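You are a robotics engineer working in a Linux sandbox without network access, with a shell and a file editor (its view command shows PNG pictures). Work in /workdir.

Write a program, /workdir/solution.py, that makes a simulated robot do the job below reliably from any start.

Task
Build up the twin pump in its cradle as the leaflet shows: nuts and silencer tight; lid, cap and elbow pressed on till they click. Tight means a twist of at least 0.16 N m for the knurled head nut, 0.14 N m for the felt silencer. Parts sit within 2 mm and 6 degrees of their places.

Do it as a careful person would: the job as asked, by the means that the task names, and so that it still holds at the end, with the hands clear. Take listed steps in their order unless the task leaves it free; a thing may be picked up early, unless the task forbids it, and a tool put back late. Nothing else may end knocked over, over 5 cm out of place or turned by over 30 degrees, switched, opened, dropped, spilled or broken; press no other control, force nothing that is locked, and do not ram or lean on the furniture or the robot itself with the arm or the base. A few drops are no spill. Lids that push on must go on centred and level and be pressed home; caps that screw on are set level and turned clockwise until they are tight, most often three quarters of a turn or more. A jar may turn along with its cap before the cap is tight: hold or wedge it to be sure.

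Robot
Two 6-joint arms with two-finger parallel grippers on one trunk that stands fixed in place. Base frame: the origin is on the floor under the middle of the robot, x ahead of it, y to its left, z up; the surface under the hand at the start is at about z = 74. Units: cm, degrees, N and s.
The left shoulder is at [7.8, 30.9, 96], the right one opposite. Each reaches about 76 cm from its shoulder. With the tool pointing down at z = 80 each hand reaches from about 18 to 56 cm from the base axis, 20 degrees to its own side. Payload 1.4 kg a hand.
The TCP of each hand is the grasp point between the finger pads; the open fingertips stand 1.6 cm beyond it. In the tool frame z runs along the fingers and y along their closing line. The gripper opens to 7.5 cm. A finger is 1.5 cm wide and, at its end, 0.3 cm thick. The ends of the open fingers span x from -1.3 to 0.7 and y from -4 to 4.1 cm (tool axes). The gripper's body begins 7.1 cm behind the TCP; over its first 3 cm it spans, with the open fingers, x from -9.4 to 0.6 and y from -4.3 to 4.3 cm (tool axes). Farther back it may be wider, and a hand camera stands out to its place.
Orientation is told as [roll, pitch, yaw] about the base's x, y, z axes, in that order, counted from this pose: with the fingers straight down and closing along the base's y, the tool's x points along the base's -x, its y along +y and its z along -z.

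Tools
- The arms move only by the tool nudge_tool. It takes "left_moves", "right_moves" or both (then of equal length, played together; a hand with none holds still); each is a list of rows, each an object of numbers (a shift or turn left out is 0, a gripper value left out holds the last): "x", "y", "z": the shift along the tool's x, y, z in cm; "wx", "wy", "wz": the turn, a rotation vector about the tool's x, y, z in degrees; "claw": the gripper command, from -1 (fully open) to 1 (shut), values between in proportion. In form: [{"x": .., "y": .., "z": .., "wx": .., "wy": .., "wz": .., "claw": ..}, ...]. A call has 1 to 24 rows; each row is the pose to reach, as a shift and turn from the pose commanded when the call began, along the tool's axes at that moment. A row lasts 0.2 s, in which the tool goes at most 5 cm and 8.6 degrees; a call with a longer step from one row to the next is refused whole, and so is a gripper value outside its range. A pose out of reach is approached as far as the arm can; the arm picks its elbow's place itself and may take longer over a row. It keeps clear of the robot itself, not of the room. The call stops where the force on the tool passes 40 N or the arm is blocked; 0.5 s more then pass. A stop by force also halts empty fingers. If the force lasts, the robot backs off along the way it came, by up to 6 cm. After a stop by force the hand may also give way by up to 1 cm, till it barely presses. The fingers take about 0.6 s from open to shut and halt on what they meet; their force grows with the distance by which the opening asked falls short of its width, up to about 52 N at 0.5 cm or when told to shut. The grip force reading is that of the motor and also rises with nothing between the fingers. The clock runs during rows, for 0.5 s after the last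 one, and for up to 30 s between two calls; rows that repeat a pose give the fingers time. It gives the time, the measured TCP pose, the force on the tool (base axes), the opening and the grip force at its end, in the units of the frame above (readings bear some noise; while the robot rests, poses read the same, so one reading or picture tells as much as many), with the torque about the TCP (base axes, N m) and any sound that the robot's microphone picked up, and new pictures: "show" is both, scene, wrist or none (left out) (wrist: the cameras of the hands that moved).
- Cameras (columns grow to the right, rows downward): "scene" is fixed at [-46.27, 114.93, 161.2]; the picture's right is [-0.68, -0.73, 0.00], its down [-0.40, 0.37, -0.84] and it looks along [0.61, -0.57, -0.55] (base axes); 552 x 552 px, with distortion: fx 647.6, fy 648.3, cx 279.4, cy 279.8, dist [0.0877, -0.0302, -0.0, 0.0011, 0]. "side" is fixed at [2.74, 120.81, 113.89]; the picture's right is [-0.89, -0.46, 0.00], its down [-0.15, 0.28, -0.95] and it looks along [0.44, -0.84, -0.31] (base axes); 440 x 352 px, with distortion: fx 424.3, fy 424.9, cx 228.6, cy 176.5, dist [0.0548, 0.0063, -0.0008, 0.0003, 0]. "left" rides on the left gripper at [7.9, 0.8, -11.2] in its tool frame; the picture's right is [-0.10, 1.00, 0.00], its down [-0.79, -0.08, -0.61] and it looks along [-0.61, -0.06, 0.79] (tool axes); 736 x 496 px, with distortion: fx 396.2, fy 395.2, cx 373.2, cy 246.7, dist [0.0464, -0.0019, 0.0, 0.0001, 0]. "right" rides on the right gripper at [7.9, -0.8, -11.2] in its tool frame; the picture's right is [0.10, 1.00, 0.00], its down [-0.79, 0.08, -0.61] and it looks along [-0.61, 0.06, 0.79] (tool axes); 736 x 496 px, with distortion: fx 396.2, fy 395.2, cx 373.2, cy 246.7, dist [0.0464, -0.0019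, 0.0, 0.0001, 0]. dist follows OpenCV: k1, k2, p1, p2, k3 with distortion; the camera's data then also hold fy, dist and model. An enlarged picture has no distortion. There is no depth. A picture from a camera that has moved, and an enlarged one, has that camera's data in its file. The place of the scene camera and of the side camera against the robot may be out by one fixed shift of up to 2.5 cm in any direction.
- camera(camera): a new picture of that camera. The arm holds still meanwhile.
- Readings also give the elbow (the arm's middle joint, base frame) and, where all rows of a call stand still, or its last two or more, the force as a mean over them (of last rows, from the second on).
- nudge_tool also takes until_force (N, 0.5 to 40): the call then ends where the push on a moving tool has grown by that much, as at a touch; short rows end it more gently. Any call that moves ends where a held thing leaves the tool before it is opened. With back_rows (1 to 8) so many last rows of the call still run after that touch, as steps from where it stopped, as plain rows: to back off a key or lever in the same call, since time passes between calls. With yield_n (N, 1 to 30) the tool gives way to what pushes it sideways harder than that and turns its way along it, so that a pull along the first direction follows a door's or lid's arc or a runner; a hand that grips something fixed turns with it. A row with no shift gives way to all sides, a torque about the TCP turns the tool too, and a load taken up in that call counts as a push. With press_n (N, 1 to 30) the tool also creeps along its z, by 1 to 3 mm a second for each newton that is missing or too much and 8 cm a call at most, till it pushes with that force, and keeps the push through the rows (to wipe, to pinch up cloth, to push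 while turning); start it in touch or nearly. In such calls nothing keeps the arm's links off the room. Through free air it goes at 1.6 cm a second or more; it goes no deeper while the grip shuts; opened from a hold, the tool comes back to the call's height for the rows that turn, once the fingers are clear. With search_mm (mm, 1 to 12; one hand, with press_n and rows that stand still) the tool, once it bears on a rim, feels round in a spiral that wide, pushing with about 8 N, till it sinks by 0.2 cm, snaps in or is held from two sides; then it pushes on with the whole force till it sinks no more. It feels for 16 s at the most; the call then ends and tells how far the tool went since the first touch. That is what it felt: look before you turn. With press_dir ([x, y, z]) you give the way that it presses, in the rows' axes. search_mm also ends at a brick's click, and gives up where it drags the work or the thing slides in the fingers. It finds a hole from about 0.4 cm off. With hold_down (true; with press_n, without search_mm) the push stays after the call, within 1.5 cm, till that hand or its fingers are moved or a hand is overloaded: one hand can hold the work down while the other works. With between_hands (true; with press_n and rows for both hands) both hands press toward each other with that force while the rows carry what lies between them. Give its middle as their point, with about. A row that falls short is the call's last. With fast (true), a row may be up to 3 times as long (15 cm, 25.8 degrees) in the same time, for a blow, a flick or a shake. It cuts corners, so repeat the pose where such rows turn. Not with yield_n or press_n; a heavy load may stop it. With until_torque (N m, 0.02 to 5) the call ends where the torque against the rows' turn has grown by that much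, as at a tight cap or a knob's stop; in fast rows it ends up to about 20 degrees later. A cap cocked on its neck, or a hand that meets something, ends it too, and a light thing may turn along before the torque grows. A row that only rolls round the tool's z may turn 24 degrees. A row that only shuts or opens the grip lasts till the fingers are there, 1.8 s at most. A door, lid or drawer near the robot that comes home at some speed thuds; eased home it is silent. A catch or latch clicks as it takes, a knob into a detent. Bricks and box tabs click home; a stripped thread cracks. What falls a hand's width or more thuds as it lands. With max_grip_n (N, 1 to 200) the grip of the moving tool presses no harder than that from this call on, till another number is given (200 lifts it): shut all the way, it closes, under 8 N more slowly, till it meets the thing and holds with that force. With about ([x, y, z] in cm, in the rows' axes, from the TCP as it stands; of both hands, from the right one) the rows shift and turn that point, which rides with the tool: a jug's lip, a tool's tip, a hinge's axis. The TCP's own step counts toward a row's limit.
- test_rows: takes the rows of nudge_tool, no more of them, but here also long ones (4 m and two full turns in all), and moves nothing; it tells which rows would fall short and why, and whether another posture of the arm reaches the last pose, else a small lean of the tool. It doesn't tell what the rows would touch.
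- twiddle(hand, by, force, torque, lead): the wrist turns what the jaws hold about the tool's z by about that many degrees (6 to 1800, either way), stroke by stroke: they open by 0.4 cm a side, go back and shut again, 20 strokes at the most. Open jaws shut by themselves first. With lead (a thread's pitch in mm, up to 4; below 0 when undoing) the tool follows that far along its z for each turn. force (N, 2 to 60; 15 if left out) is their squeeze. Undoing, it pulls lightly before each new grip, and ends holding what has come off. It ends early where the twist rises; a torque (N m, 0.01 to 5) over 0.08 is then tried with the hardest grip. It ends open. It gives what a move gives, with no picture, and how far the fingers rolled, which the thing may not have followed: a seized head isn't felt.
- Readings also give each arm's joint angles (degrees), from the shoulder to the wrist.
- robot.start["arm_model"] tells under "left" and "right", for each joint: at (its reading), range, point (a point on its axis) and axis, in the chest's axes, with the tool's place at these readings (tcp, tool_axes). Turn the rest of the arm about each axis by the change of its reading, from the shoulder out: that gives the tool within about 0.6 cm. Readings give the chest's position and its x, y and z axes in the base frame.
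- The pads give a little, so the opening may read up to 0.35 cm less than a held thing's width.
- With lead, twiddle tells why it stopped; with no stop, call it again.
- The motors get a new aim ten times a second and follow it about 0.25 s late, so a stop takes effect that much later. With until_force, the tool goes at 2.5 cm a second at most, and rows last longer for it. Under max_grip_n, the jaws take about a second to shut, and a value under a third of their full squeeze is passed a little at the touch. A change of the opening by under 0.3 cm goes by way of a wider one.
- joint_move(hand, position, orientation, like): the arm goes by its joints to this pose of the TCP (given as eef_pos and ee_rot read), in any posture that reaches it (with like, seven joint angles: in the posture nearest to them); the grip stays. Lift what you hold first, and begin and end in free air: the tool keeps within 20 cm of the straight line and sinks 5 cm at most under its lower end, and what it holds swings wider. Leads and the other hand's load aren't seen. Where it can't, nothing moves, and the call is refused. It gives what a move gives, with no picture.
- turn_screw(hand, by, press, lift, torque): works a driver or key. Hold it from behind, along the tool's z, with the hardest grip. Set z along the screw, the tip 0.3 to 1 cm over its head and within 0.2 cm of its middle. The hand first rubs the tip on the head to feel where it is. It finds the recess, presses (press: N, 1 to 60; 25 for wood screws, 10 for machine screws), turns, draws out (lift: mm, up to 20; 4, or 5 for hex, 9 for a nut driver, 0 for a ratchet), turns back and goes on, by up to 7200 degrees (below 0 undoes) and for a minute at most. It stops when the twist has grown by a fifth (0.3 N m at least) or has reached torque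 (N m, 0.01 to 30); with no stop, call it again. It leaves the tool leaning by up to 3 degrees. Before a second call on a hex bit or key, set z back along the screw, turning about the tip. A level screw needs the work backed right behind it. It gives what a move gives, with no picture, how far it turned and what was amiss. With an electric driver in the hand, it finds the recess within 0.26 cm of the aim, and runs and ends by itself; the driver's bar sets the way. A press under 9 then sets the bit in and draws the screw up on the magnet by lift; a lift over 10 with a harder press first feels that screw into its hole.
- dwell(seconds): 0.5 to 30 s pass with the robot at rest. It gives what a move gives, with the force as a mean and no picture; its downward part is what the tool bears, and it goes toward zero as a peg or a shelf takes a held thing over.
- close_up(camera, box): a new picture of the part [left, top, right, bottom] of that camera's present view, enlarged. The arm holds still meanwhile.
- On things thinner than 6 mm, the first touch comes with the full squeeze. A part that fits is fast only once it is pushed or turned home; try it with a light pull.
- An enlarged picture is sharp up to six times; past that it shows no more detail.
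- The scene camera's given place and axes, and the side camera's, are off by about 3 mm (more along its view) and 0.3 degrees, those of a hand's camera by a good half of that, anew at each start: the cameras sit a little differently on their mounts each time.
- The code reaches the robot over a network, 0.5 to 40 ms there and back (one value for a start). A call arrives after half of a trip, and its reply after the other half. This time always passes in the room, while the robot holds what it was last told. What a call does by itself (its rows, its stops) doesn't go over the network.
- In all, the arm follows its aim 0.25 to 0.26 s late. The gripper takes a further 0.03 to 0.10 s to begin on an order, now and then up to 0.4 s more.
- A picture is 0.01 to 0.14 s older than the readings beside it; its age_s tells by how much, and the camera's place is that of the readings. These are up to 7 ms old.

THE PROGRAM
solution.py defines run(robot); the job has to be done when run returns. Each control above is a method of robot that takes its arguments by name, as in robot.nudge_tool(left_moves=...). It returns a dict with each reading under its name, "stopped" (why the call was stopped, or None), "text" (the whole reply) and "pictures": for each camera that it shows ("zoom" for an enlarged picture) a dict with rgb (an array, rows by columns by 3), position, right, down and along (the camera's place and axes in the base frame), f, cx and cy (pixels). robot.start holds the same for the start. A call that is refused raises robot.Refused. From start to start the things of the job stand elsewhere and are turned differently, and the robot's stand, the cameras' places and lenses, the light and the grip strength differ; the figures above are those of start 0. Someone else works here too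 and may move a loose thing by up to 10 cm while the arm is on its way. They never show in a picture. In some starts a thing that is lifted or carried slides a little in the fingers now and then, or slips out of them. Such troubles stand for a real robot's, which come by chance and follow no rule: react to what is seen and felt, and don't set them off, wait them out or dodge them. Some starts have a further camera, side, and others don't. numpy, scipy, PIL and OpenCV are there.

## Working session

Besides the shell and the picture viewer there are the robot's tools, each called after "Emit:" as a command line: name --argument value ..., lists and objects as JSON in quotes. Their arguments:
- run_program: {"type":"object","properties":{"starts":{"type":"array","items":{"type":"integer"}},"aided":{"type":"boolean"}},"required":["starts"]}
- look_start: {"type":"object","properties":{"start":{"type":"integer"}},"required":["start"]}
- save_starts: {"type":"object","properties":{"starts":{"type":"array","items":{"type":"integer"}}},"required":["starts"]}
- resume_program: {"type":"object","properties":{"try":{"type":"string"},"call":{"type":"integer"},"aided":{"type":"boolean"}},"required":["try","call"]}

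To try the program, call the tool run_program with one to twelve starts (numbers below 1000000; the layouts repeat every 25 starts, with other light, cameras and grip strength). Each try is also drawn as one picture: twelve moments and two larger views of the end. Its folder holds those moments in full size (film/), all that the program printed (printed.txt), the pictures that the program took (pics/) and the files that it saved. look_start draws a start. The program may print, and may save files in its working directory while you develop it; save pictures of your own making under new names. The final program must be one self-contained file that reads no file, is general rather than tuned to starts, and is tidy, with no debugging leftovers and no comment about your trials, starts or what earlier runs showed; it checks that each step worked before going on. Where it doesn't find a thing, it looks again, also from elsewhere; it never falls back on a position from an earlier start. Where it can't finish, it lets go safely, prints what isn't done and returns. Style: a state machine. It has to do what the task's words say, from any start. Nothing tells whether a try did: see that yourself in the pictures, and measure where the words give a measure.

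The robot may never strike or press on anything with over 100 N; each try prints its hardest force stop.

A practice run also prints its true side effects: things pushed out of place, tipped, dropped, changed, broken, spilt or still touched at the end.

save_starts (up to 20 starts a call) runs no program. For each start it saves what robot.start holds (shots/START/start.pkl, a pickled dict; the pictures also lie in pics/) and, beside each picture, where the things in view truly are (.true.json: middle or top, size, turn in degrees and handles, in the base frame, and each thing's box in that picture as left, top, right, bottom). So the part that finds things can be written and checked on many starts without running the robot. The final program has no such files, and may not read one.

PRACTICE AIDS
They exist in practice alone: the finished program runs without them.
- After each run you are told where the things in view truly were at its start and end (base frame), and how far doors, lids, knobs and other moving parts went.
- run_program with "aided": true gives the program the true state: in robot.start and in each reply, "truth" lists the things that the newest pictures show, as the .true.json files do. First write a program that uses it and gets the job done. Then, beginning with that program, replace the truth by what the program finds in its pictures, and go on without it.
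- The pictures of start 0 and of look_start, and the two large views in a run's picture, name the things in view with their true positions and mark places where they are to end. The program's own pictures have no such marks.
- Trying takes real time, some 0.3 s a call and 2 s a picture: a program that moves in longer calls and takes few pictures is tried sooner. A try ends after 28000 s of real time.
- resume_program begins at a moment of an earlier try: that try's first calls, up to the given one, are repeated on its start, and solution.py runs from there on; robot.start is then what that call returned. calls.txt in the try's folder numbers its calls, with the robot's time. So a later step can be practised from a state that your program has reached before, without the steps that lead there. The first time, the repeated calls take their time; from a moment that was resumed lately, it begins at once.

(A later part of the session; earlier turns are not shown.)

View /tmp/m.png

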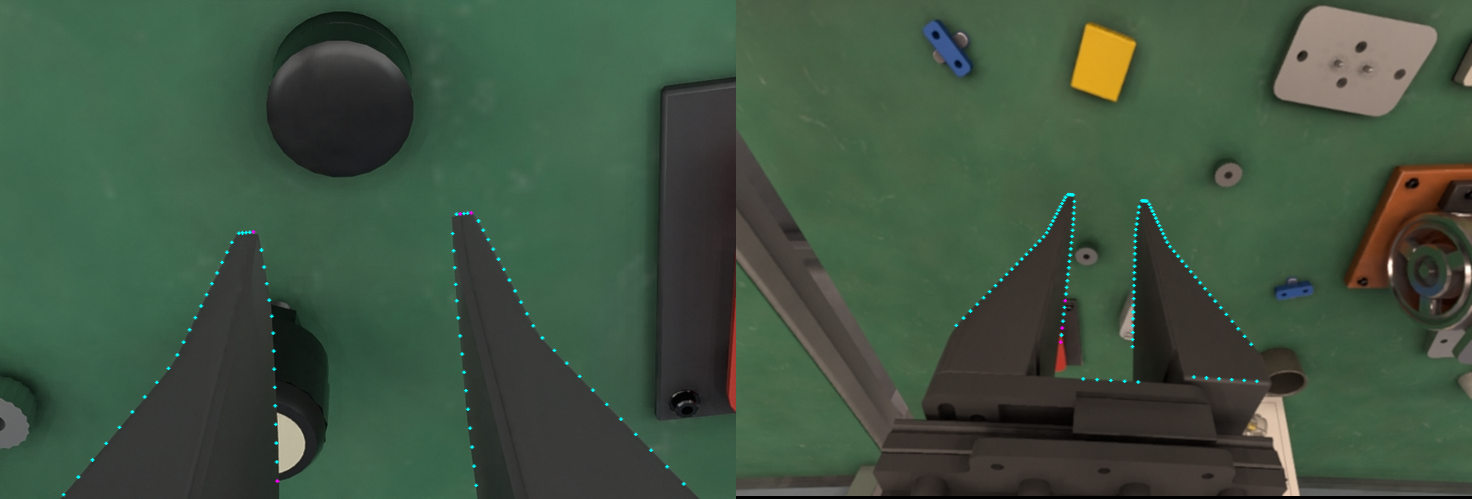

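```bash
cd /workdir && ls -la && wc -l src/*.py *.py tools/*.py && ls runs
```

```text
total 68
drwxr-xr-x  8 agent agent 4096 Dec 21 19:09 .
drwxr-xr-x 22 root  root  4096 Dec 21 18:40 ..
-rw-r--r--  1 agent agent 3261 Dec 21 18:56 devlib.py
-rw-r--r--  1 agent agent  437 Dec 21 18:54 kin.py
-rw-r--r--  1 agent agent 1306 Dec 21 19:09 load.py
drwxr-xr-x  2 agent agent 4096 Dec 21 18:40 pics
-rw-r--r--  1 agent agent 4819 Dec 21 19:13 protos.py
-rwxr-xr-x  1 agent agent   62 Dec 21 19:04 py
drwxr-xr-x 11 agent agent 4096 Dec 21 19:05 runs
drwxr-xr-x 27 agent agent 4096 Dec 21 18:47 shots
-rw-r--r--  1 agent agent 4106 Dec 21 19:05 solution.py
drwxr-xr-x  2 agent agent 4096 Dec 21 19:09 src
drwxr-xr-x  3 agent agent 4096 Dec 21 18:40 start0
drwxr-xr-x  2 agent agent 4096 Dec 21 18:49 tools
   98 src/a_base.py
  308 src/b_vision.py
   59 devlib.py
   11 kin.py
   22 load.py
   79 protos.py
   73 solution.py
   15 tools/mont.py
  665 total
003_start4
004_start2
005_start2
006_start2
007_start1
007_start12
007_start17
007_start4
008_start15
```

```bash
cd /workdir && cat src/a_base.py src/b_vision.py
```

```text
"""Builds up the twin pump in its cradle with a two-armed robot.

Lengths are in cm and angles in degrees. Poses are 4 x 4 matrices.
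"""
import itertools

import cv2
import numpy as np
from scipy.spatial import ConvexHull
from scipy.spatial.transform import Rotation

cv2.setNumThreads(1)

TABLE = 74.0
UP = np.array([0.0, 0.0, 1.0])


# ---------------------------------------------------------------- geometry

def turn(vector):
    """Rotation matrix of a rotation vector."""
    return cv2.Rodrigues(np.radians(np.asarray(vector, float)))[0]


def turn_of(matrix):
    """Rotation vector of a rotation matrix."""
    return Rotation.from_matrix(matrix[:3, :3]).as_rotvec(degrees=True)


def pose(position=(0, 0, 0), rotation=None, yaw=0.0):
    out = np.eye(4)
    out[:3, :3] = turn([0, 0, yaw]) if rotation is None else rotation
    out[:3, 3] = position
    return out


def inverse(a):
    return pose(-a[:3, :3].T @ a[:3, 3], a[:3, :3].T)


def carry(a, points):
    return np.asarray(points, float) @ a[:3, :3].T + a[:3, 3]


def shifted(a, shift):
    return pose(a[:3, 3] + shift, a[:3, :3])


def step(six):
    """Pose of a small step: three shifts and a rotation vector."""
    return pose(six[:3], turn(six[3:]))


def step_of(a):
    return np.r_[a[:3, 3], turn_of(a)]


def adjoint(a):
    """Maps a small step in the frame that `a` describes to one in its parent frame."""
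    out = np.zeros((6, 6))
    out[:3, :3] = out[3:, 3:] = a[:3, :3]
    out[:3, 3:] = np.radians(np.cross(a[:3, 3], a[:3, :3].T).T)
    return out


def spread(shift, angle):
    """Covariance of a small step."""
    return np.diag(np.r_[np.broadcast_to(shift, 3), np.broadcast_to(angle, 3)].astype(float) ** 2)


def unit(v):
    return v / np.maximum(np.linalg.norm(v, axis=-1, keepdims=True), 1e-9)


def norm(v):
    return float(np.linalg.norm(v))


def wrap(angle, period=360.0):
    return (angle + period / 2) % period - period / 2


def heading(v):
    return float(np.degrees(np.arctan2(v[1], v[0])))


def yaw_of(a):
    return heading([a[0, 0] + a[1, 1], a[1, 0] - a[0, 1]])


def tilt_of(a):
    return float(np.degrees(np.arccos(np.clip(a[2, 2], -1, 1))))


def level_dir(angle):
    return np.array([np.cos(np.radians(angle)), np.sin(np.radians(angle)), 0.0])


# ---------------------------------------------------------------- shapes and their fit to pictures

def outline(length, width, radius=0.0, centre=(0, 0), corners=6):
    """Counter-clockwise corner points of a rounded rectangle."""
    points = []
    for quarter, (sx, sy) in enumerate(((1, 1), (-1, 1), (-1, -1), (1, -1))):
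        for angle in np.linspace(0, np.pi / 2, corners if radius else 1) + quarter * np.pi / 2:
            points.append([sx * (length / 2 - radius) + radius * np.cos(angle),
                           sy * (width / 2 - radius) + radius * np.sin(angle)])
    return np.array(points) + centre


def circle(radius, centre=(0, 0), corners=48):
    angles = np.arange(corners) * 2 * np.pi / corners
    return radius * np.c_[np.cos(angles), np.sin(angles)] + centre


def at_height(points, z):
    return np.c_[points, np.full(len(points), float(z))]


class Shape:
    """Edges that show in a picture, and convex solids that hide edges."""

    def __init__(self, spacing=0.25):
        self.spacing = spacing
        self.points, self.tangents = np.zeros((0, 3)), np.zeros((0, 3))
        self.posts, self.solids = [], []

    def line(self, corners, closed=False):
        corners = np.array(corners, float)
        if closed:
            corners = np.r_[corners, corners[:1]]
        run = np.r_[0, np.cumsum(np.linalg.norm(np.diff(corners, axis=0), axis=1))]
        count = max(int(run[-1] / self.spacing + 0.37), 14 if closed else 2)
        marks = (np.arange(count) + 0.5) * run[-1] / count

        def along(s):
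            return np.stack([np.interp(s, run, c) for c in corners.T], 1)
        self.points = np.r_[self.points, along(marks)]
        self.tangents = np.r_[self.tangents, unit(along(marks + 0.02) - along(marks - 0.02))]
        return self

    def loop(self, points, z):
        return self.line(at_height(points, z), closed=True)

    def ring(self, radius, z, centre=(0, 0)):
        return self.loop(circle(radius, centre), z)

    def post(self, radius, start, end):
        """A round bar, of which the two flanks show."""
        self.posts.append((radius, np.array(start, float), np.array(end, float)))
        return self

    def solid(self, corners):
        corners = np.array(corners, float)
        planes = np.unique(ConvexHull(corners).equations.round(4), axis=0)
        centre = (corners.min(0) + corners.max(0)) / 2
        self.solids.append((planes, centre, np.linalg.norm(corners - centre, axis=1).max()))
        return self

    def prism(self, points, low, high):
        return self.solid(np.r_[at_height(points, low), at_height(points, high)])

    def block(self, points, low, high):
        return self.prism(points, low, high).loop(points, low).loop(points, high)

    def column(self, radius, low, high, centre=(0, 0)):
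        self.post(radius, (*centre, low), (*centre, high))
        return self.prism(circle(radius, centre, 20), low, high)

    def add(self, other, where=np.eye(4), edges=True):
        rotation, shift = where[:3, :3], where[:3, 3]
        if edges:
            self.points = np.r_[self.points, carry(where, other.points)]
            self.tangents = np.r_[self.tangents, other.tangents @ rotation.T]
            self.posts += [(r, carry(where, a), carry(where, b)) for r, a, b in other.posts]
        for planes, centre, radius in other.solids:
            normals = planes[:, :3] @ rotation.T
            self.solids.append((np.c_[normals, planes[:, 3] - normals @ shift], carry(where, centre), radius))
        return self

    def hides(self, eye, points, grow=-0.03):
        """Tells for each point whether a solid lies between it and the eye."""
        hidden = np.zeros(len(points), bool)
        rays = points - eye
        directions = unit(rays)
        for planes, centre, radius in self.solids:
            offset = centre - eye
            near = np.flatnonzero(~hidden & (offset @ offset - (directions @ offset) ** 2 < (radius + 0.3) ** 2))
            if not len(near):
                continue
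            rate = rays[near] @ planes[:, :3].T
            rate[np.abs(rate) < 1e-9] = 1e-9
            cross = (grow - planes[:, :3] @ eye - planes[:, 3]) / rate
            enter = np.where(rate < 0, cross, 0).max(1)
            leave = np.where(rate > 0, cross, 1).min(1)
            hidden[near] = np.maximum(enter, 0) < np.minimum(leave, 1)
        return hidden

    def edges(self, eye):
        """Points and tangents of all edges as seen from the eye, hidden ones included."""
        points, tangents = [self.points], [self.tangents]
        for radius, start, end in self.posts:
            axis = unit(end - start)
            toward = eye - start - axis * ((eye - start) @ axis)
            ratio = min(radius / max(norm(toward), 1e-6), 1.0)
            toward = unit(toward)
            count = max(int(norm(end - start) / self.spacing + 0.37), 2)
            spine = start + np.outer((np.arange(count) + 0.5) / count, end - start)
            for side in (-1, 1):
                points.append(spine + radius * (ratio * toward + side * np.sqrt(1 - ratio ** 2) * np.cross(axis, toward)))
                tangents.append(np.tile(axis, (count, 1)))
        return np.concatenate(points), np.concatenate(tangents)

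    def depth_inside(self, points):
        """How far each point lies inside the solids; below zero it is outside by at least that much."""
        depth = np.full(len(points), -9.0)
        for planes, _, _ in self.solids:
            depth = np.maximum(depth, -(points @ planes[:, :3].T + planes[:, 3]).max(1))
        return depth


class View:
    """One picture with its lens."""

    BINS = 8

    def __init__(self, picture):
        self.rgb = np.ascontiguousarray(picture["rgb"], np.uint8)
        self.size = np.array(self.rgb.shape[1::-1])
        self.focal = np.array([picture["f"], picture.get("fy", picture["f"])], float)
        self.centre = np.array([picture["cx"], picture["cy"]], float)
        self.dist = np.array(picture.get("dist", np.zeros(5)), float)
        self.stated = pose(picture["position"], Rotation.from_matrix(
            np.c_[picture["right"], picture["down"], picture["along"]]).as_matrix())
        self._slopes = self._distances = None

    def project(self, points):
        flat = points[..., :2] / np.maximum(points[..., 2:], 0.5)
        r2 = np.minimum((flat ** 2).sum(-1, keepdims=True), 3.0)
        k1, k2, p1, p2, _ = self.dist
        skew = 2 * flat * (flat @ [p2, p1])[..., None] + r2 * [p2, p1]
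        return (flat * (1 + k1 * r2 + k2 * r2 * r2) + skew) * self.focal + self.centre

    def rays(self, pixels):
        flat = (np.asarray(pixels, float).reshape(-1, 1, 2) - self.centre) / self.focal
        flat = cv2.undistortPoints(flat, np.eye(3), self.dist)[:, 0]
        return np.c_[flat, np.ones(len(flat))]

    def holds(self, pixels, border=3):
        return ((pixels > border) & (pixels < self.size - 1 - border)).all(-1)

    def slopes(self):
        """Colour gradients along the columns and the rows, scaled so that 1 is a faint edge."""
        if self._slopes is None:
            light = cv2.GaussianBlur(np.sqrt(self.rgb.astype(np.float32) + 12), (0, 0), 0.9)
            mixed = cv2.transform(light, np.array([[.58, .58, .58], [1.2, -1.2, 0], [.6, .6, -1.2]], np.float32))
            gx, gy = (cv2.Sobel(mixed, cv2.CV_32F, *order, scale=0.125) for order in ((1, 0), (0, 1)))
            grain = np.median(np.linalg.norm(gx[::4, ::4], axis=2))
            scale = 1 / max(0.045, 2.5 * grain)
            self._slopes = gx * scale, gy * scale
        return self._slopes

    def distances(self):
        """For each edge direction, the distance to the nearest edge of that direction, at half size."""
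        if self._distances is None:
            gx, gy = self.slopes()
            xx, yy, xy = (gx * gx).sum(2), (gy * gy).sum(2), (gx * gy).sum(2)
            angle = 0.5 * np.arctan2(2 * xy, xx - yy)
            strength = np.sqrt(np.hypot(2 * xy, xx - yy)) * 100
            found = cv2.Canny(*((strength * f(angle)).clip(-3e4, 3e4).astype(np.int16) for f in (np.cos, np.sin)),
                              110, 200, L2gradient=True)
            rows, columns = np.nonzero(found)
            bins = angle[rows, columns] * self.BINS / np.pi
            maps = []
            for k in range(self.BINS):
                free = np.ones((self.size[::-1] + 1) // 2, np.uint8)
                alike = np.abs(wrap(bins - k, self.BINS)) < 0.9
                free[rows[alike] // 2, columns[alike] // 2] = 0
                maps.append(np.minimum(cv2.distanceTransform(free, cv2.DIST_L2, 3) * 2, 255).astype(np.uint8))
            self._distances = np.array(maps)
        return self._distances

    def peaks(self, pixels, normals, reach, count=4):
        """The nearest strong edges along each normal: their offsets and their weights."""
        offsets = np.arange(-reach, reach + 1, dtype=np.float32)
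        grid = (pixels[:, None] + offsets[None, :, None] * normals[:, None]).astype(np.float32)
        tangent = (normals[:, None, ::-1] * [1.5, -1.5]).astype(np.float32)
        gx, gy = (sum(cv2.remap(g, grid + k * tangent, None, cv2.INTER_LINEAR) for k in (-1, 0, 1)) / 3
                  for g in self.slopes())
        nx, ny = normals[:, 0, None, None], normals[:, 1, None, None]
        power = np.sqrt(((gx * nx + gy * ny) ** 2).sum(2))
        aside = np.sqrt(((gy * nx - gx * ny) ** 2).sum(2))
        left, middle, right = power[:, :-2], power[:, 1:-1], power[:, 2:]
        clean = np.maximum(middle - 1.6 * aside[:, 1:-1], 0)
        weight = ((middle > left) & (middle >= right)) * clean ** 2 / (clean ** 2 + 1.5)
        weight *= 0.6 + 0.4 * middle / (middle.max(1, keepdims=True) + 1e-6)
        place = offsets[1:-1] + 0.5 * (right - left) / np.maximum(2 * middle - left - right, 1e-6)
        best = np.argsort(-weight * np.exp(-(offsets[1:-1] / reach) ** 2), axis=1)[:, :count]
        return np.take_along_axis(place.clip(-reach, reach), best, 1), np.take_along_axis(weight, best, 1)


class Fit:
    """The pose of a shape in a camera's frame, from the edges in one picture.

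    `guess` is the expected pose and `doubt` its covariance, as a step in the shape's frame.
    `cover` holds solids, in the camera's frame, that may hide the shape.
    """

    def __init__(self, view, shape, guess, doubt, cover=None):
        self.view, self.shape, self.cover = view, shape, cover
        self.guess, self.doubt = guess, doubt
        self.pose, self.info = guess, np.zeros((6, 6))
        self.score, self.count, self.rank = 0.0, 0, -9.0
        self.measured = np.zeros(6)

    def visible(self, where):
        eye = inverse(where)[:3, 3]
        points, tangents = self.shape.edges(eye)
        seen = carry(where, points)
        keep = np.flatnonzero((seen[:, 2] > 2) & self.view.holds(self.view.project(seen)))
        keep = keep[~self.shape.hides(eye, points[keep])]
        if self.cover is not None:
            keep = keep[~self.cover.hides(np.zeros(3), seen[keep], 0.06)]
        return points[keep], tangents[keep]

    def linearise(self, where, points, tangents):
        """Pixels of the edge points, their normals, and how the pixels move with a step."""
        seen = carry(where, points)
        pixels = self.view.project(seen)
        by_shift = np.stack([(self.view.project(seen + 0.01 * axis) - pixels) / 0.01 for axis in where[:3, :3].T], 2)
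        by_turn = np.radians(np.cross(points[:, None], by_shift))
        normals = unit(np.einsum("nij,nj->ni", by_shift, tangents))[:, ::-1] * [1, -1]
        return pixels, normals, np.concatenate([by_shift, by_turn], 2)

    def search(self, keep=3, tries=1500):
        """Scatters poses over the doubt and returns those that lie best on the picture's edges."""
        points, tangents = self.visible(self.guess)
        if len(points) < 12:
            return []
        random = np.random.default_rng(0)
        some = random.permutation(len(points))[:160]
        points, tangents = points[some], tangents[some]
        _, normals, moves = self.linearise(self.guess, points, tangents)
        root = np.linalg.cholesky(self.doubt)
        _, gains, axes = np.linalg.svd((moves @ root).reshape(-1, 6) / np.sqrt(len(points)), full_matrices=False)
        maps = self.view.distances()
        bins = np.rint(np.arctan2(normals[:, 1], normals[:, 0]) * View.BINS / np.pi).astype(int) % View.BINS
        draws = np.r_[np.zeros((1, 6)), random.normal(size=(tries, 6)) * 1.2]
        blur = max(gains[0] * 0.5, 4.0)
        while True:
            steps = draws @ axes @ root.T
            moved = points @ Rotation.from_rotvec(steps[:, 3:], degrees=True).as_matrix().transpose(0, 2, 1)
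            pixels = self.view.project(carry(self.guess, moved + steps[:, None, :3]))
            cell = (pixels.clip(0, self.view.size - 1) / 2).astype(int)
            miss = np.where(self.view.holds(pixels), maps[bins, cell[..., 1], cell[..., 0]] / blur, 0.8)
            cost = np.minimum(miss, 1).mean(1) + 0.003 * (draws ** 2).sum(1)
            order = np.argsort(cost)
            if blur <= 4.0:
                break
            blur = max(blur * 0.55, 4.0)
            parents = draws[order[:40]]
            jitter = random.normal(size=(tries // 2, 6)) * np.minimum(0.6 * blur / gains, 0.5)
            draws = np.r_[parents, parents[np.arange(tries // 2) % 40] + jitter]
        chosen = []
        for k in order[:200]:
            if len(chosen) < keep and all(norm((draws[k] - draws[j]) * gains) > 5 for j in chosen):
                chosen.append(k)
        return [self.guess @ step(steps[k]) for k in chosen]

    def refine(self, where, blurs=(4.0, 2.2, 1.2)):
        """Pulls the edges onto the picture from this pose, and keeps the result if it is the best so far."""
        stiffness = np.linalg.inv(self.doubt)
        points, tangents = self.visible(where)
        for blur in blurs:
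            if blur == blurs[-1]:
                points, tangents = self.visible(where)
            if len(points) < 12:
                return self
            pixels, normals, moves = self.linearise(where, points, tangents)
            rows = np.einsum("ni,nij->nj", normals, moves)
            places, weights = self.view.peaks(pixels, normals, int(3 * blur + 3))
            offset, change = step_of(inverse(self.guess) @ where), np.zeros(6)
            for _ in range(6):
                miss = places - (rows @ change)[:, None]
                match = weights * np.exp(-0.5 * (miss / blur) ** 2)
                share = match / (match.sum(1, keepdims=True) + 0.15)
                scale = min(1.0, 60 / len(points)) / blur ** 2
                info = scale * rows.T @ (rows * share.sum(1)[:, None])
                pull = scale * rows.T @ (share * places).sum(1)
                change = np.linalg.solve(info + stiffness, pull - stiffness @ offset)
            where = where @ step(change)
        score = float(np.minimum(match.max(1) / 0.6, 1).mean())
        total = offset + change
        rank = score * len(points) / (len(points) + 15) - 0.003 * total @ stiffness @ total
        if rank > self.rank:
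            self.pose, self.info, self.score, self.count, self.rank = where, info, score, len(points), rank
            self.measured = pull + info @ offset
        return self

    def run(self, keep=3, tries=1500):
        self.refine(self.guess)
        for start in self.search(keep, tries) if keep else ():
            self.refine(start)
        return self
```

```bash
cd /workdir && cat devlib.py load.py protos.py
```

```text
import numpy as np, cv2, time, pickle, os
from scipy.spatial.transform import Rotation as Rot
R0=np.diag([-1.,1,-1])
def rot_rpy(r): return Rot.from_euler('xyz',r,degrees=True).as_matrix()@R0
def rpy_of(R): return Rot.from_matrix(R@R0).as_euler('xyz',degrees=True)
def rv(R): return Rot.from_matrix(R).as_rotvec(degrees=True)
def rm(v): return Rot.from_rotvec(v,degrees=True).as_matrix()
class Arm:
    def __init__(s,robot,side,log):
        s.r=robot; s.side=side; s.log=log; s.take(robot.start); s.cp=s.p.copy(); s.cR=s.R.copy()
    def take(s,d):
        s.last=d
        s.p=np.array(d[s.side+'_eef_pos']); s.R=rot_rpy(d[s.side+'_ee_rot']); s.q=np.array(d[s.side+'_joint angles'])
        s.w=d[s.side+'_width']; s.f=np.array(d[s.side+'_wrist_force'])
    def go(s,p,R=None,claw=None,step=3.0,hold=0,**kw):
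        p=np.array(p,float); R=s.cR if R is None else R
        d=s.cR.T@(p-s.cp); w=rv(s.cR.T@R)
        n=max(1,int(np.ceil(max(np.linalg.norm(d)/step,np.linalg.norm(w)/8.0))))
        if n+hold>24:
            s.go(s.cp+(p-s.cp)/2,s.cR@rm(w/2),claw,step); return s.go(p,R,claw,step,hold,**kw)
        rows=[]
        for i in list(range(1,n+1))+[n]*hold:
            a=i/n; r=dict(zip(('x','y','z','wx','wy','wz'),map(float,np.r_[d*a,w*a])))
            if claw is not None: r['claw']=claw
            rows.append(r)
        out=s.r.nudge_tool(**{s.side+'_moves':rows},**kw)
        s.cp=p; s.cR=R; s.take(out); s.log.append(out)
        return out
    def pic(s):
        out=s.r.camera(camera=s.side); out['q']=s.q; out['side']=s.side; s.log.append(out); return out['pictures'][s.side]
    def zoom(s,box):
        out=s.r.close_up(camera=s.side,box=box); out['q']=s.q; out['side']=s.side; s.log.append(out); return out['pictures']['zoom']
L1,L2,BEND,L3,L4,OFF=26.4,25.23,13.77,7.39,16.64,4.39
LIM=np.array([[-148,173],[-88,118],[2,175],[-88,88],[2,178],[-118,118]],float)
def ik(side,p,R):
    """six joint angles, or None"""
    s=1 if side=='right' else -1
    z=R[:,2]; x=R[:,0]
    W=np.asarray(p)-L4*z-OFF*x-np.array([6,-30*s,96.])
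    az=np.arctan2(W[1],W[0]); er=np.array([np.cos(az),np.sin(az),0]); et=np.array([-er[1],er[0],0])
    ph=np.arctan2(z@er,z[2])%(2*np.pi); sw=np.arcsin(np.clip(z@et,-1,1))
    r=np.hypot(W[0],W[1])-2-L3*np.sin(ph); h=W[2]-L3*np.cos(ph)
    c=(r*r+h*h-L1*L1-L2*L2)/(2*L1*L2)
    if abs(c)>1: return None
    e=np.arccos(c); q2=np.arctan2(r,h)-np.arctan2(L2*np.sin(e),L1+L2*np.cos(e))
    q3=np.degrees(e)+BEND; q2=np.degrees(q2)
    x0=er*np.cos(ph)-np.array([0,0,1.])*np.sin(ph); y0=np.cross(z,x0)
    roll=np.degrees(np.arctan2(x@y0,x@x0))
    return np.array([s*np.degrees(az),q2,q3,np.degrees(ph)-q2-q3,90-s*np.degrees(sw),s*roll])
def margin(side,p,R):
    q=ik(side,p,R)
    if q is None: return -99
    return min((q-LIM[:,0]).min(),(LIM[:,1]-q).min(),q[2]-BEND)
CAM={'left':np.array([7.9,.8,-11.25]),'right':np.array([7.9,-.8,-11.35])}
def project(c,P):
    P=np.atleast_2d(P)-c['position']; x=P@c['right']/(P@c['along']); y=P@c['down']/(P@c['along'])
    k=c.get('dist',np.zeros(5)); r2=x*x+y*y; g=1+k[0]*r2+k[1]*r2*r2
    return np.c_[c['f']*(x*g+2*k[2]*x*y+k[3]*(r2+2*x*x))+c['cx'],c.get('fy',c['f'])*(y*g+k[2]*(r2+2*y*y)+2*k[3]*x*y)+c['cy']]
def tool(yaw,tilt=0): return rot_rpy([0,-tilt,yaw])
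"""dev: loads src modules into one namespace"""
import glob,os,pickle,sys,time,json
for _f in sorted(glob.glob('/workdir/src/*.py')):
    exec(compile(open(_f).read(),_f,'exec'),globals())
def overlay(fit,where=None,img=None,col=None,scale=1):
    where=fit.pose if where is None else where
    img=cv2.resize(fit.view.rgb,None,fx=scale,fy=scale,interpolation=cv2.INTER_CUBIC) if img is None else img
    P,T=fit.visible(where)
    if len(P):
        px,n,_=fit.linearise(where,P,T); pl,w=fit.view.peaks(px,n,5); ok=(w*np.exp(-.5*(pl/1.2)**2)).max(1)>0.25
        for p,o in zip(px,ok):
            cv2.circle(img,tuple(int(round(((v+.5)*scale-.5)*8)) for v in p),9,col or ((0,255,255) if o else (255,0,255)),-1,cv2.LINE_AA,3)
    return img
def sheet(imgs,out,cols=2,scale=1.0,labels=None):
    imgs=[cv2.resize(i,None,fx=scale,fy=scale,interpolation=cv2.INTER_AREA) for i in imgs]
    h=max(i.shape[0] for i in imgs); w=max(i.shape[1] for i in imgs)
    W=np.zeros((h*((len(imgs)+cols-1)//cols),w*cols,3),np.uint8)
    for k,i in enumerate(imgs):
        y,x=(k//cols)*h,(k%cols)*w; W[y:y+i.shape[0],x:x+i.shape[1]]=i
        if labels: cv2.putText(W,str(labels[k]),(x+3,y+14),0,.45,(255,255,0),1,cv2.LINE_AA)
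    cv2.imwrite(out,W[...,::-1])
np.set_printoptions(precision=2,suppress=True,linewidth=170)
from load import *
D={}
def proto(**dims):
    def deco(f): D[f.__name__]=(f,dims); return f
    return deco
class NS:
    def __init__(s,d): s.__dict__.update(d)
def make(name,dims=None): return D[name][0](NS(dims or D[name][1]))
@proto(cx=6.05,cy=11.0,cz=0.8,dl=8.8,dw=5.6,dr=1.0,dz=10.7,dz0=10.1,hr=1.9,sx=3.4,sr=0.3,tz=18.4,tr=0.17,sz=17.9,pr=2.2,pz=13.2,pr2=2.0,cupx=6.0,cupz=10.1,cupr=1.85,cupi=1.55,cupiz=9.8,cupb=7.2,
       tx=-4.5,tl=1.05,tw=2.4,tzz=10.35,br=0.24,bz=10.55,bs=0.8,bx=-4.6,bl=3.6,bw=4.0,boxz=9.8,boxb=7.0,kx=4.6,kl=2.0,kw=2.4,kz=1.7,scr=0.45,scz=1.1,scx=5.2,scy=10.0)
def pump(d):
    s=Shape(0.3)
    s.prism(outline(2*d.cx,2*d.cy),0,d.cz).loop(outline(2*d.cx,2*d.cy),d.cz)
    s.solid([[4.3*np.cos(a),y,5.6+4.3*np.sin(a)] for a in np.arange(16)*np.pi/8 for y in (-9.6,9.6)])
    for y in (-6,6):
        o=outline(d.dl,d.dw,d.dr,(0,y)); s.prism(o,d.dz0,d.dz).loop(o,d.dz).ring(d.hr,d.dz,(0,y))
        s.prism(circle(d.pr,(0,y),20),12.3,d.pz).ring(d.pr,d.pz,(0,y)).ring(d.pr2,d.pz,(0,y))
        for x in (-1,1):
            s.column(d.sr,d.dz+.3,d.sz,(x*d.sx,y)).ring(d.tr,d.tz,(x*d.sx,y))
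            s.ring(d.scr,d.scz,(x*d.scx,y/6*d.scy))
            s.loop(outline(d.kl,d.kw,0,(x*d.kx,y)),d.kz)
    s.column(d.cupr,d.cupb,d.cupz,(d.cupx,0)).ring(d.cupr,d.cupz,(d.cupx,0))
    o=outline(d.bl,d.bw,0,(d.bx,0)); s.prism(o,d.boxb,d.boxz).loop(o,d.boxz)
    s.loop(outline(d.tl,d.tw,0,(d.tx,0)),d.tzz)
    for k in (-1,0,1): s.ring(d.br,d.bz,(d.tx,k*d.bs))
    return s
def finger_cover(width):
    s=Shape()
    for g in (-1,1):
        pts=[(x,g*(width/2+y),z) for x,y,z in [(.6,0,1.65),(-.5,0,1.65),(.6,.35,1.65),(-.5,.35,1.65),(.7,0,-1),(.7,1.0,-1),(.7,0,-6),(.7,2.6,-6),(-5,0,-6),(-5,2.6,-6)]]
        s.solid(pts)
    s.prism(outline(10.2,11+width*.4,0,(-4.4,0)),-10,-6)
    return s
def mount(side):
    g=1 if side=='left' else -1
    return pose([7.9,.8*g,-11.3],Rotation.from_matrix(np.array([[-.0985*g,.9951,0],[-.7874,-.078*g,-.6116],[-.6085,-.0608*g,.7912]]).T).as_matrix())
def joint_fit(name,fits,dims,fixed=(),rounds=((3,2),(2,2),(1.3,3)),sig=0.25):
    """refits dims + each fit's pose"""
    dims=dict(dims); keys=[k for k in dims if k not in fixed]; d0=np.array([dims[k] for k in keys])
    for blur,n in rounds:
      for _ in range(n):
        base=make(name,dims); pert=[make(name,{**dims,k:dims[k]+1e-4}) for k in keys]
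        H=np.eye(len(keys))/sig**2; g=H@(d0-[dims[k] for k in keys]); back=[]
        for f in fits:
            f.shape=base; eye=inverse(f.pose)[:3,3]; P,T=base.edges(eye); seen=carry(f.pose,P)
            k=(seen[:,2]>2)&f.view.holds(f.view.project(seen))&~base.hides(eye,P)
            if f.cover is not None: k&=~f.cover.hides(np.zeros(3),seen,.06)
            px,n_,mv=f.linearise(f.pose,P[k],T[k]); rows=np.einsum('ni,nij->nj',n_,mv)
            Jd=[]
            for p in pert:
                Q=p.edges(eye)[0]; Jd.append((((Q-P)[k]/1e-4)*rows[:,:3]).sum(1) if len(Q)==len(P) else np.zeros(k.sum()))
            Jd=np.array(Jd).T
            pl,w=f.view.peaks(px,n_,int(3*blur+3)); m=w*np.exp(-.5*(pl/blur)**2); sh=m/(m.sum(1,keepdims=True)+.15)
            W=sh.sum(1)/blur**2; r=(sh*pl).sum(1)/blur**2; K=np.linalg.inv(f.doubt)
            A=rows.T@(rows*W[:,None])+K; B=rows.T@(Jd*W[:,None]); b=rows.T@r-K@step_of(inverse(f.guess)@f.pose)
            Ai=np.linalg.inv(A); H=H+Jd.T@(Jd*W[:,None])-B.T@Ai@B; g=g+Jd.T@r-B.T@Ai@b; back.append((Ai,B,b))
            f.score=float(np.minimum(m.max(1)/.6,1).mean())
        dx=np.linalg.solve(H,g)*1.3
        for k,v in zip(keys,dx): dims[k]+=v
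        for f,(Ai,B,b) in zip(fits,back): f.pose=f.pose@step(Ai@(b-B@dx))
    sd=np.sqrt(np.diag(np.linalg.inv(H)))
    for f in fits: f.shape=make(name,dims)
    print(name,', '.join('%s=%.3f%s'%(k,dims[k],'?' if s>.03 else '') for k,s in zip(keys,sd)))
    return dims
def read_pose(o,side): return pose(o[side+'_eef_pos'],Rotation.from_euler('xyz',o[side+'_ee_rot'],degrees=True).as_matrix()@np.diag([-1,1,-1]))
WID=[7.5,1]
@proto(xa=.56,za=1.5,ta=.3,xb=-.8,zb=1.4,yb=0.,ya=0.,xk=.8,tk=.62,zk=-1.5,xs=.87,ts=2.2,zs=-5.4,xd=-4.6,yd=0.05,zd=-3.9,xc=1.0,zc=-6.6,xq=.9,zq=-6.6)
def fingers(d):
    s=Shape(.25); w=WID[0]/2
    for g in (-1,1):
        def P(x,y,z): return (x,g*(w+y)*WID[1],z)
        s.line([P(d.xa,d.ta,d.za-.1),P(d.xk,d.tk,d.zk)]).line([P(d.xk,d.tk,d.zk),P(d.xs,d.ts,d.zs)])
        if w>1.2:
            s.line([P(d.xa-.15,d.ya,d.za),P(d.xb,d.yb,d.zb)]).line([P(d.xb,d.yb,d.zb),P(d.xd,d.yd,d.zd)] if g<0 and w>3 else [P(d.xb,d.yb,d.zb),P(.7*d.xd+.3*d.xb,.7*d.yd+.3*d.yb,.7*d.zd+.3*d.zb)])
        s.spacing=.05; s.line([P(d.xa,0.03,d.za),P(d.xa,d.ta-.03,d.za)]); s.spacing=.25
    m=WID[1]
    s.line([(d.xc,m*(-w-.4),d.zc),(d.xc,m*(-w-2.0),d.zc)])
    s.line([(d.xq,m*max(w-3.1,-w+.5),d.zq),(d.xq,m*(w-.6),d.zq)])
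    return s
```

View /workdir/start0/pics/000_scene.png

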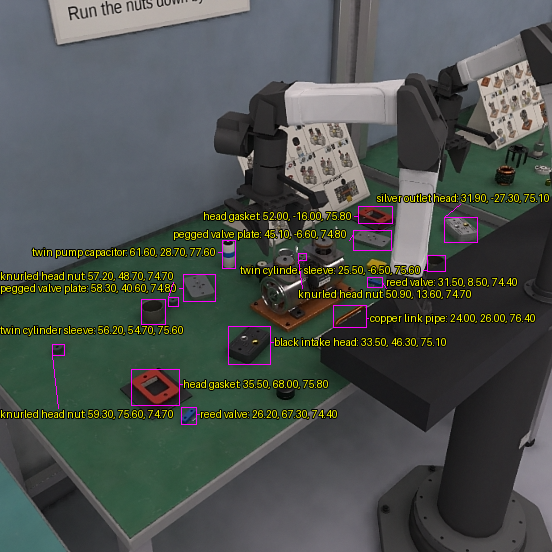

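View /workdir/start0/pics/000_left.png

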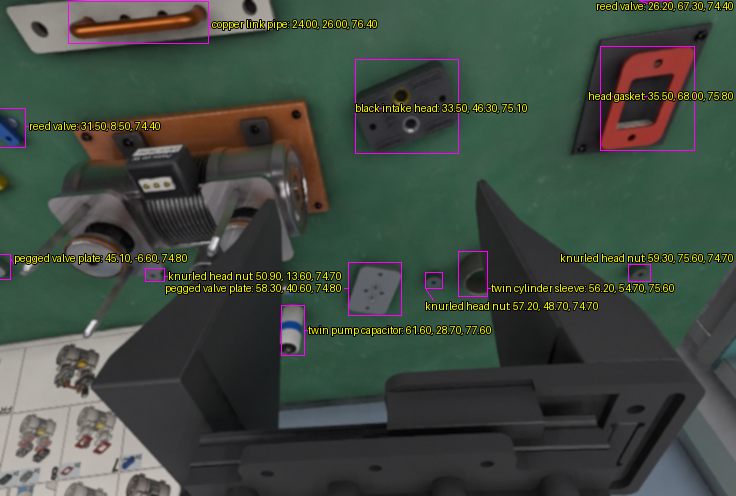

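```bash
cd /workdir && cat solution.py | sed -n 59,80p; ls runs/006_start2 runs/006_start2/pics runs/007_start1/pics; cat shots/0/pics/*scene.true.json | head -c 1500; ls shots/0 shots/0/pics pics
```

```text
def tool(yaw,tilt=0): return rot_rpy([0,-tilt,yaw])
def run(robot):
    log=[]
    L=Arm(robot,'left',log); Rr=Arm(robot,'right',log)
    c=robot.start['pictures']['scene']
    for A,P in ((L,[30,52,90]),(Rr,[30,-12,92])):
        A.go(np.r_[P[:2],98],tool(0),step=4.5); A.go(P,tool(0),step=4.5)
        for cl in (-1,-0.33,0.33,1):
            o=A.go(A.cp,claw=cl,hold=3,show='wrist'); o['side']=A.side; o['tag']='fing'; print(A.w,o[A.side+'_finger_force'],o['time_s'])
            A.zoom([245,120,505,295])
    for yaw,cl in ((0,-1),(45,-1),(90,1),(-45,1),(-90,-1)):
        L.go([36,45,92],tool(yaw),claw=cl,hold=3)
        P=L.p+[0,0,8]; u=project(c,P)[0]; w=13/np.linalg.norm(P-c['position'])*c['f']
        o=robot.close_up(camera='scene',box=[int(u[0]-w),int(u[1]-w),int(u[0]+w),int(u[1]+w)]); o['side']='scene'; o['pose']=(L.p,L.R); log.append(o)
    pickle.dump(log,open('log.pkl','wb'))
runs/006_start2:
calls.txt
film
film.png
log.pkl
pics
printed.txt
solution.py

runs/006_start2/pics:
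000_left.json
000_left.png
000_right.json
000_right.png
000_scene.json
000_scene.png
000_side.json
000_side.png
003_left.json
003_left.png
004_zoom.json
004_zoom.png
005_left.json
005_left.png
006_zoom.json
006_zoom.png
007_left.json
007_left.png
009_zoom.json
009_zoom.png
010_left.json
010_left.png
011_zoom.json
011_zoom.png
012_left.json
012_left.png
013_zoom.json
013_zoom.png
014_left.json
014_left.png
016_zoom.json
016_zoom.png
017_left.json
017_left.png
018_zoom.json
018_zoom.png
019_left.json
019_left.png
020_zoom.json
020_zoom.png
021_left.json
021_left.png
022_zoom.json
022_zoom.png
023_left.json
023_left.png
025_zoom.json
025_zoom.png
028_left.json
028_left.png
029_zoom.json
029_zoom.png
032_right.json
032_right.png
033_zoom.json
033_zoom.png
034_right.json
034_right.png
035_zoom.json
035_zoom.png
036_right.json
036_right.png
037_zoom.json
037_zoom.png
038_right.json
038_right.png
040_zoom.json
040_zoom.png
041_right.json
041_right.png
042_zoom.json
042_zoom.png
043_right.json
043_right.png
044_zoom.json
044_zoom.png
045_zoom.json
045_zoom.png
046_zoom.json
046_zoom.png

runs/007_start1/pics:
000_left.json
000_left.png
000_right.json
000_right.png
000_scene.json
000_scene.png
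000_side.json
000_side.png
003_zoom.json
003_zoom.png
004_zoom.json
004_zoom.png
005_zoom.json
005_zoom.png
006_left.json
006_left.png
008_zoom.json
008_zoom.png
009_left.json
009_left.png
010_zoom.json
010_zoom.png
011_left.json
011_left.png
013_zoom.json
013_zoom.png
014_left.json
014_left.png
015_zoom.json
015_zoom.png
016_left.json
016_left.png
017_zoom.json
017_zoom.png
019_right.json
019_right.png
021_zoom.json
021_zoom.png
022_right.json
022_right.png
023_zoom.json
023_zoom.png
{"time_s": 0.0, "things": [{"name": "twin cylinder sleeve", "centre": [56.2, 54.7, 75.6], "size": [5.0, 5.0, 3.2], "yaw": 103.0, "tilt": 0, "foot_top_z": [74.0, 77.2], "box": [141, 299, 165, 324]}, {"name": "pegged valve plate", "centre": [58.3, 40.6, 74.8], "size": [5.6, 8.8, 1.7], "yaw": 69.0, "tilt": 0, "foot_top_z": [74.0, 75.7], "box": [183, 274, 215, 301]}, {"name": "reed valve", "centre": [26.2, 67.3, 74.4], "size": [3.0, 3.4, 0.8], "yaw": 17.0, "tilt": 0, "foot_top_z": [74.0, 74.8], "box": [181, 407, 196, 424]}, {"name": "head gasket", "centre": [35.5, 68.0, 75.8], "size": [5.6, 8.8, 0.3], "yaw": -90.0, "tilt": 0, "foot_top_z": [75.7, 76.0], "box": [131, 369, 179, 405]}, {"name": "black intake head", "centre": [33.5, 46.3, 75.1], "size": [5.6, 8.8, 2.2], "yaw": -164.0, "tilt": 0, "foot_top_z": [74.0, 76.2], "box": [228, 326, 270, 364]}, {"name": "twin cylinder sleeve", "centre": [25.5, -6.5, 75.6], "size": [5.0, 5.0, 3.2], "yaw": -122.0, "tilt": 0, "foot_top_z": [74.0, 77.2], "box": [427, 255, 445, 271]}, {"name": "pegged valve plate", "centre": [45.1, -6.6, 74.8], "size": [5.6, 8.8, 1.7], "yaw": -75.0, "tilt": 0, "foot_top_z": [74.0, 75.7], "box": [353, 230, 391, 250]}, {"name": "reed valve", "centre": [31.5, 8.5, 74.4], "size": [3.0, 3.4, 0.8], "yaw": -76.0, "tilt": 0, "foot_top_z":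 [74.0, 74.8], "box": [367, 277, 382, 287]}, {"name": "head gasket", "centre": [52.0, -16.0, 75.8], "size": [5.6, 8.8, 0.3], "yaw": -90.0, "tilt": 0, "foot_top_z": [75.7, 76.0], "box": [3pics:

shots/0:
pics
start.pkl

shots/0/pics:
000_left.json
000_left.png
000_left.true.json
000_right.json
000_right.png
000_right.true.json
000_scene.json
000_scene.png
000_scene.true.json
000_side.json
000_side.png
000_side.true.json
```

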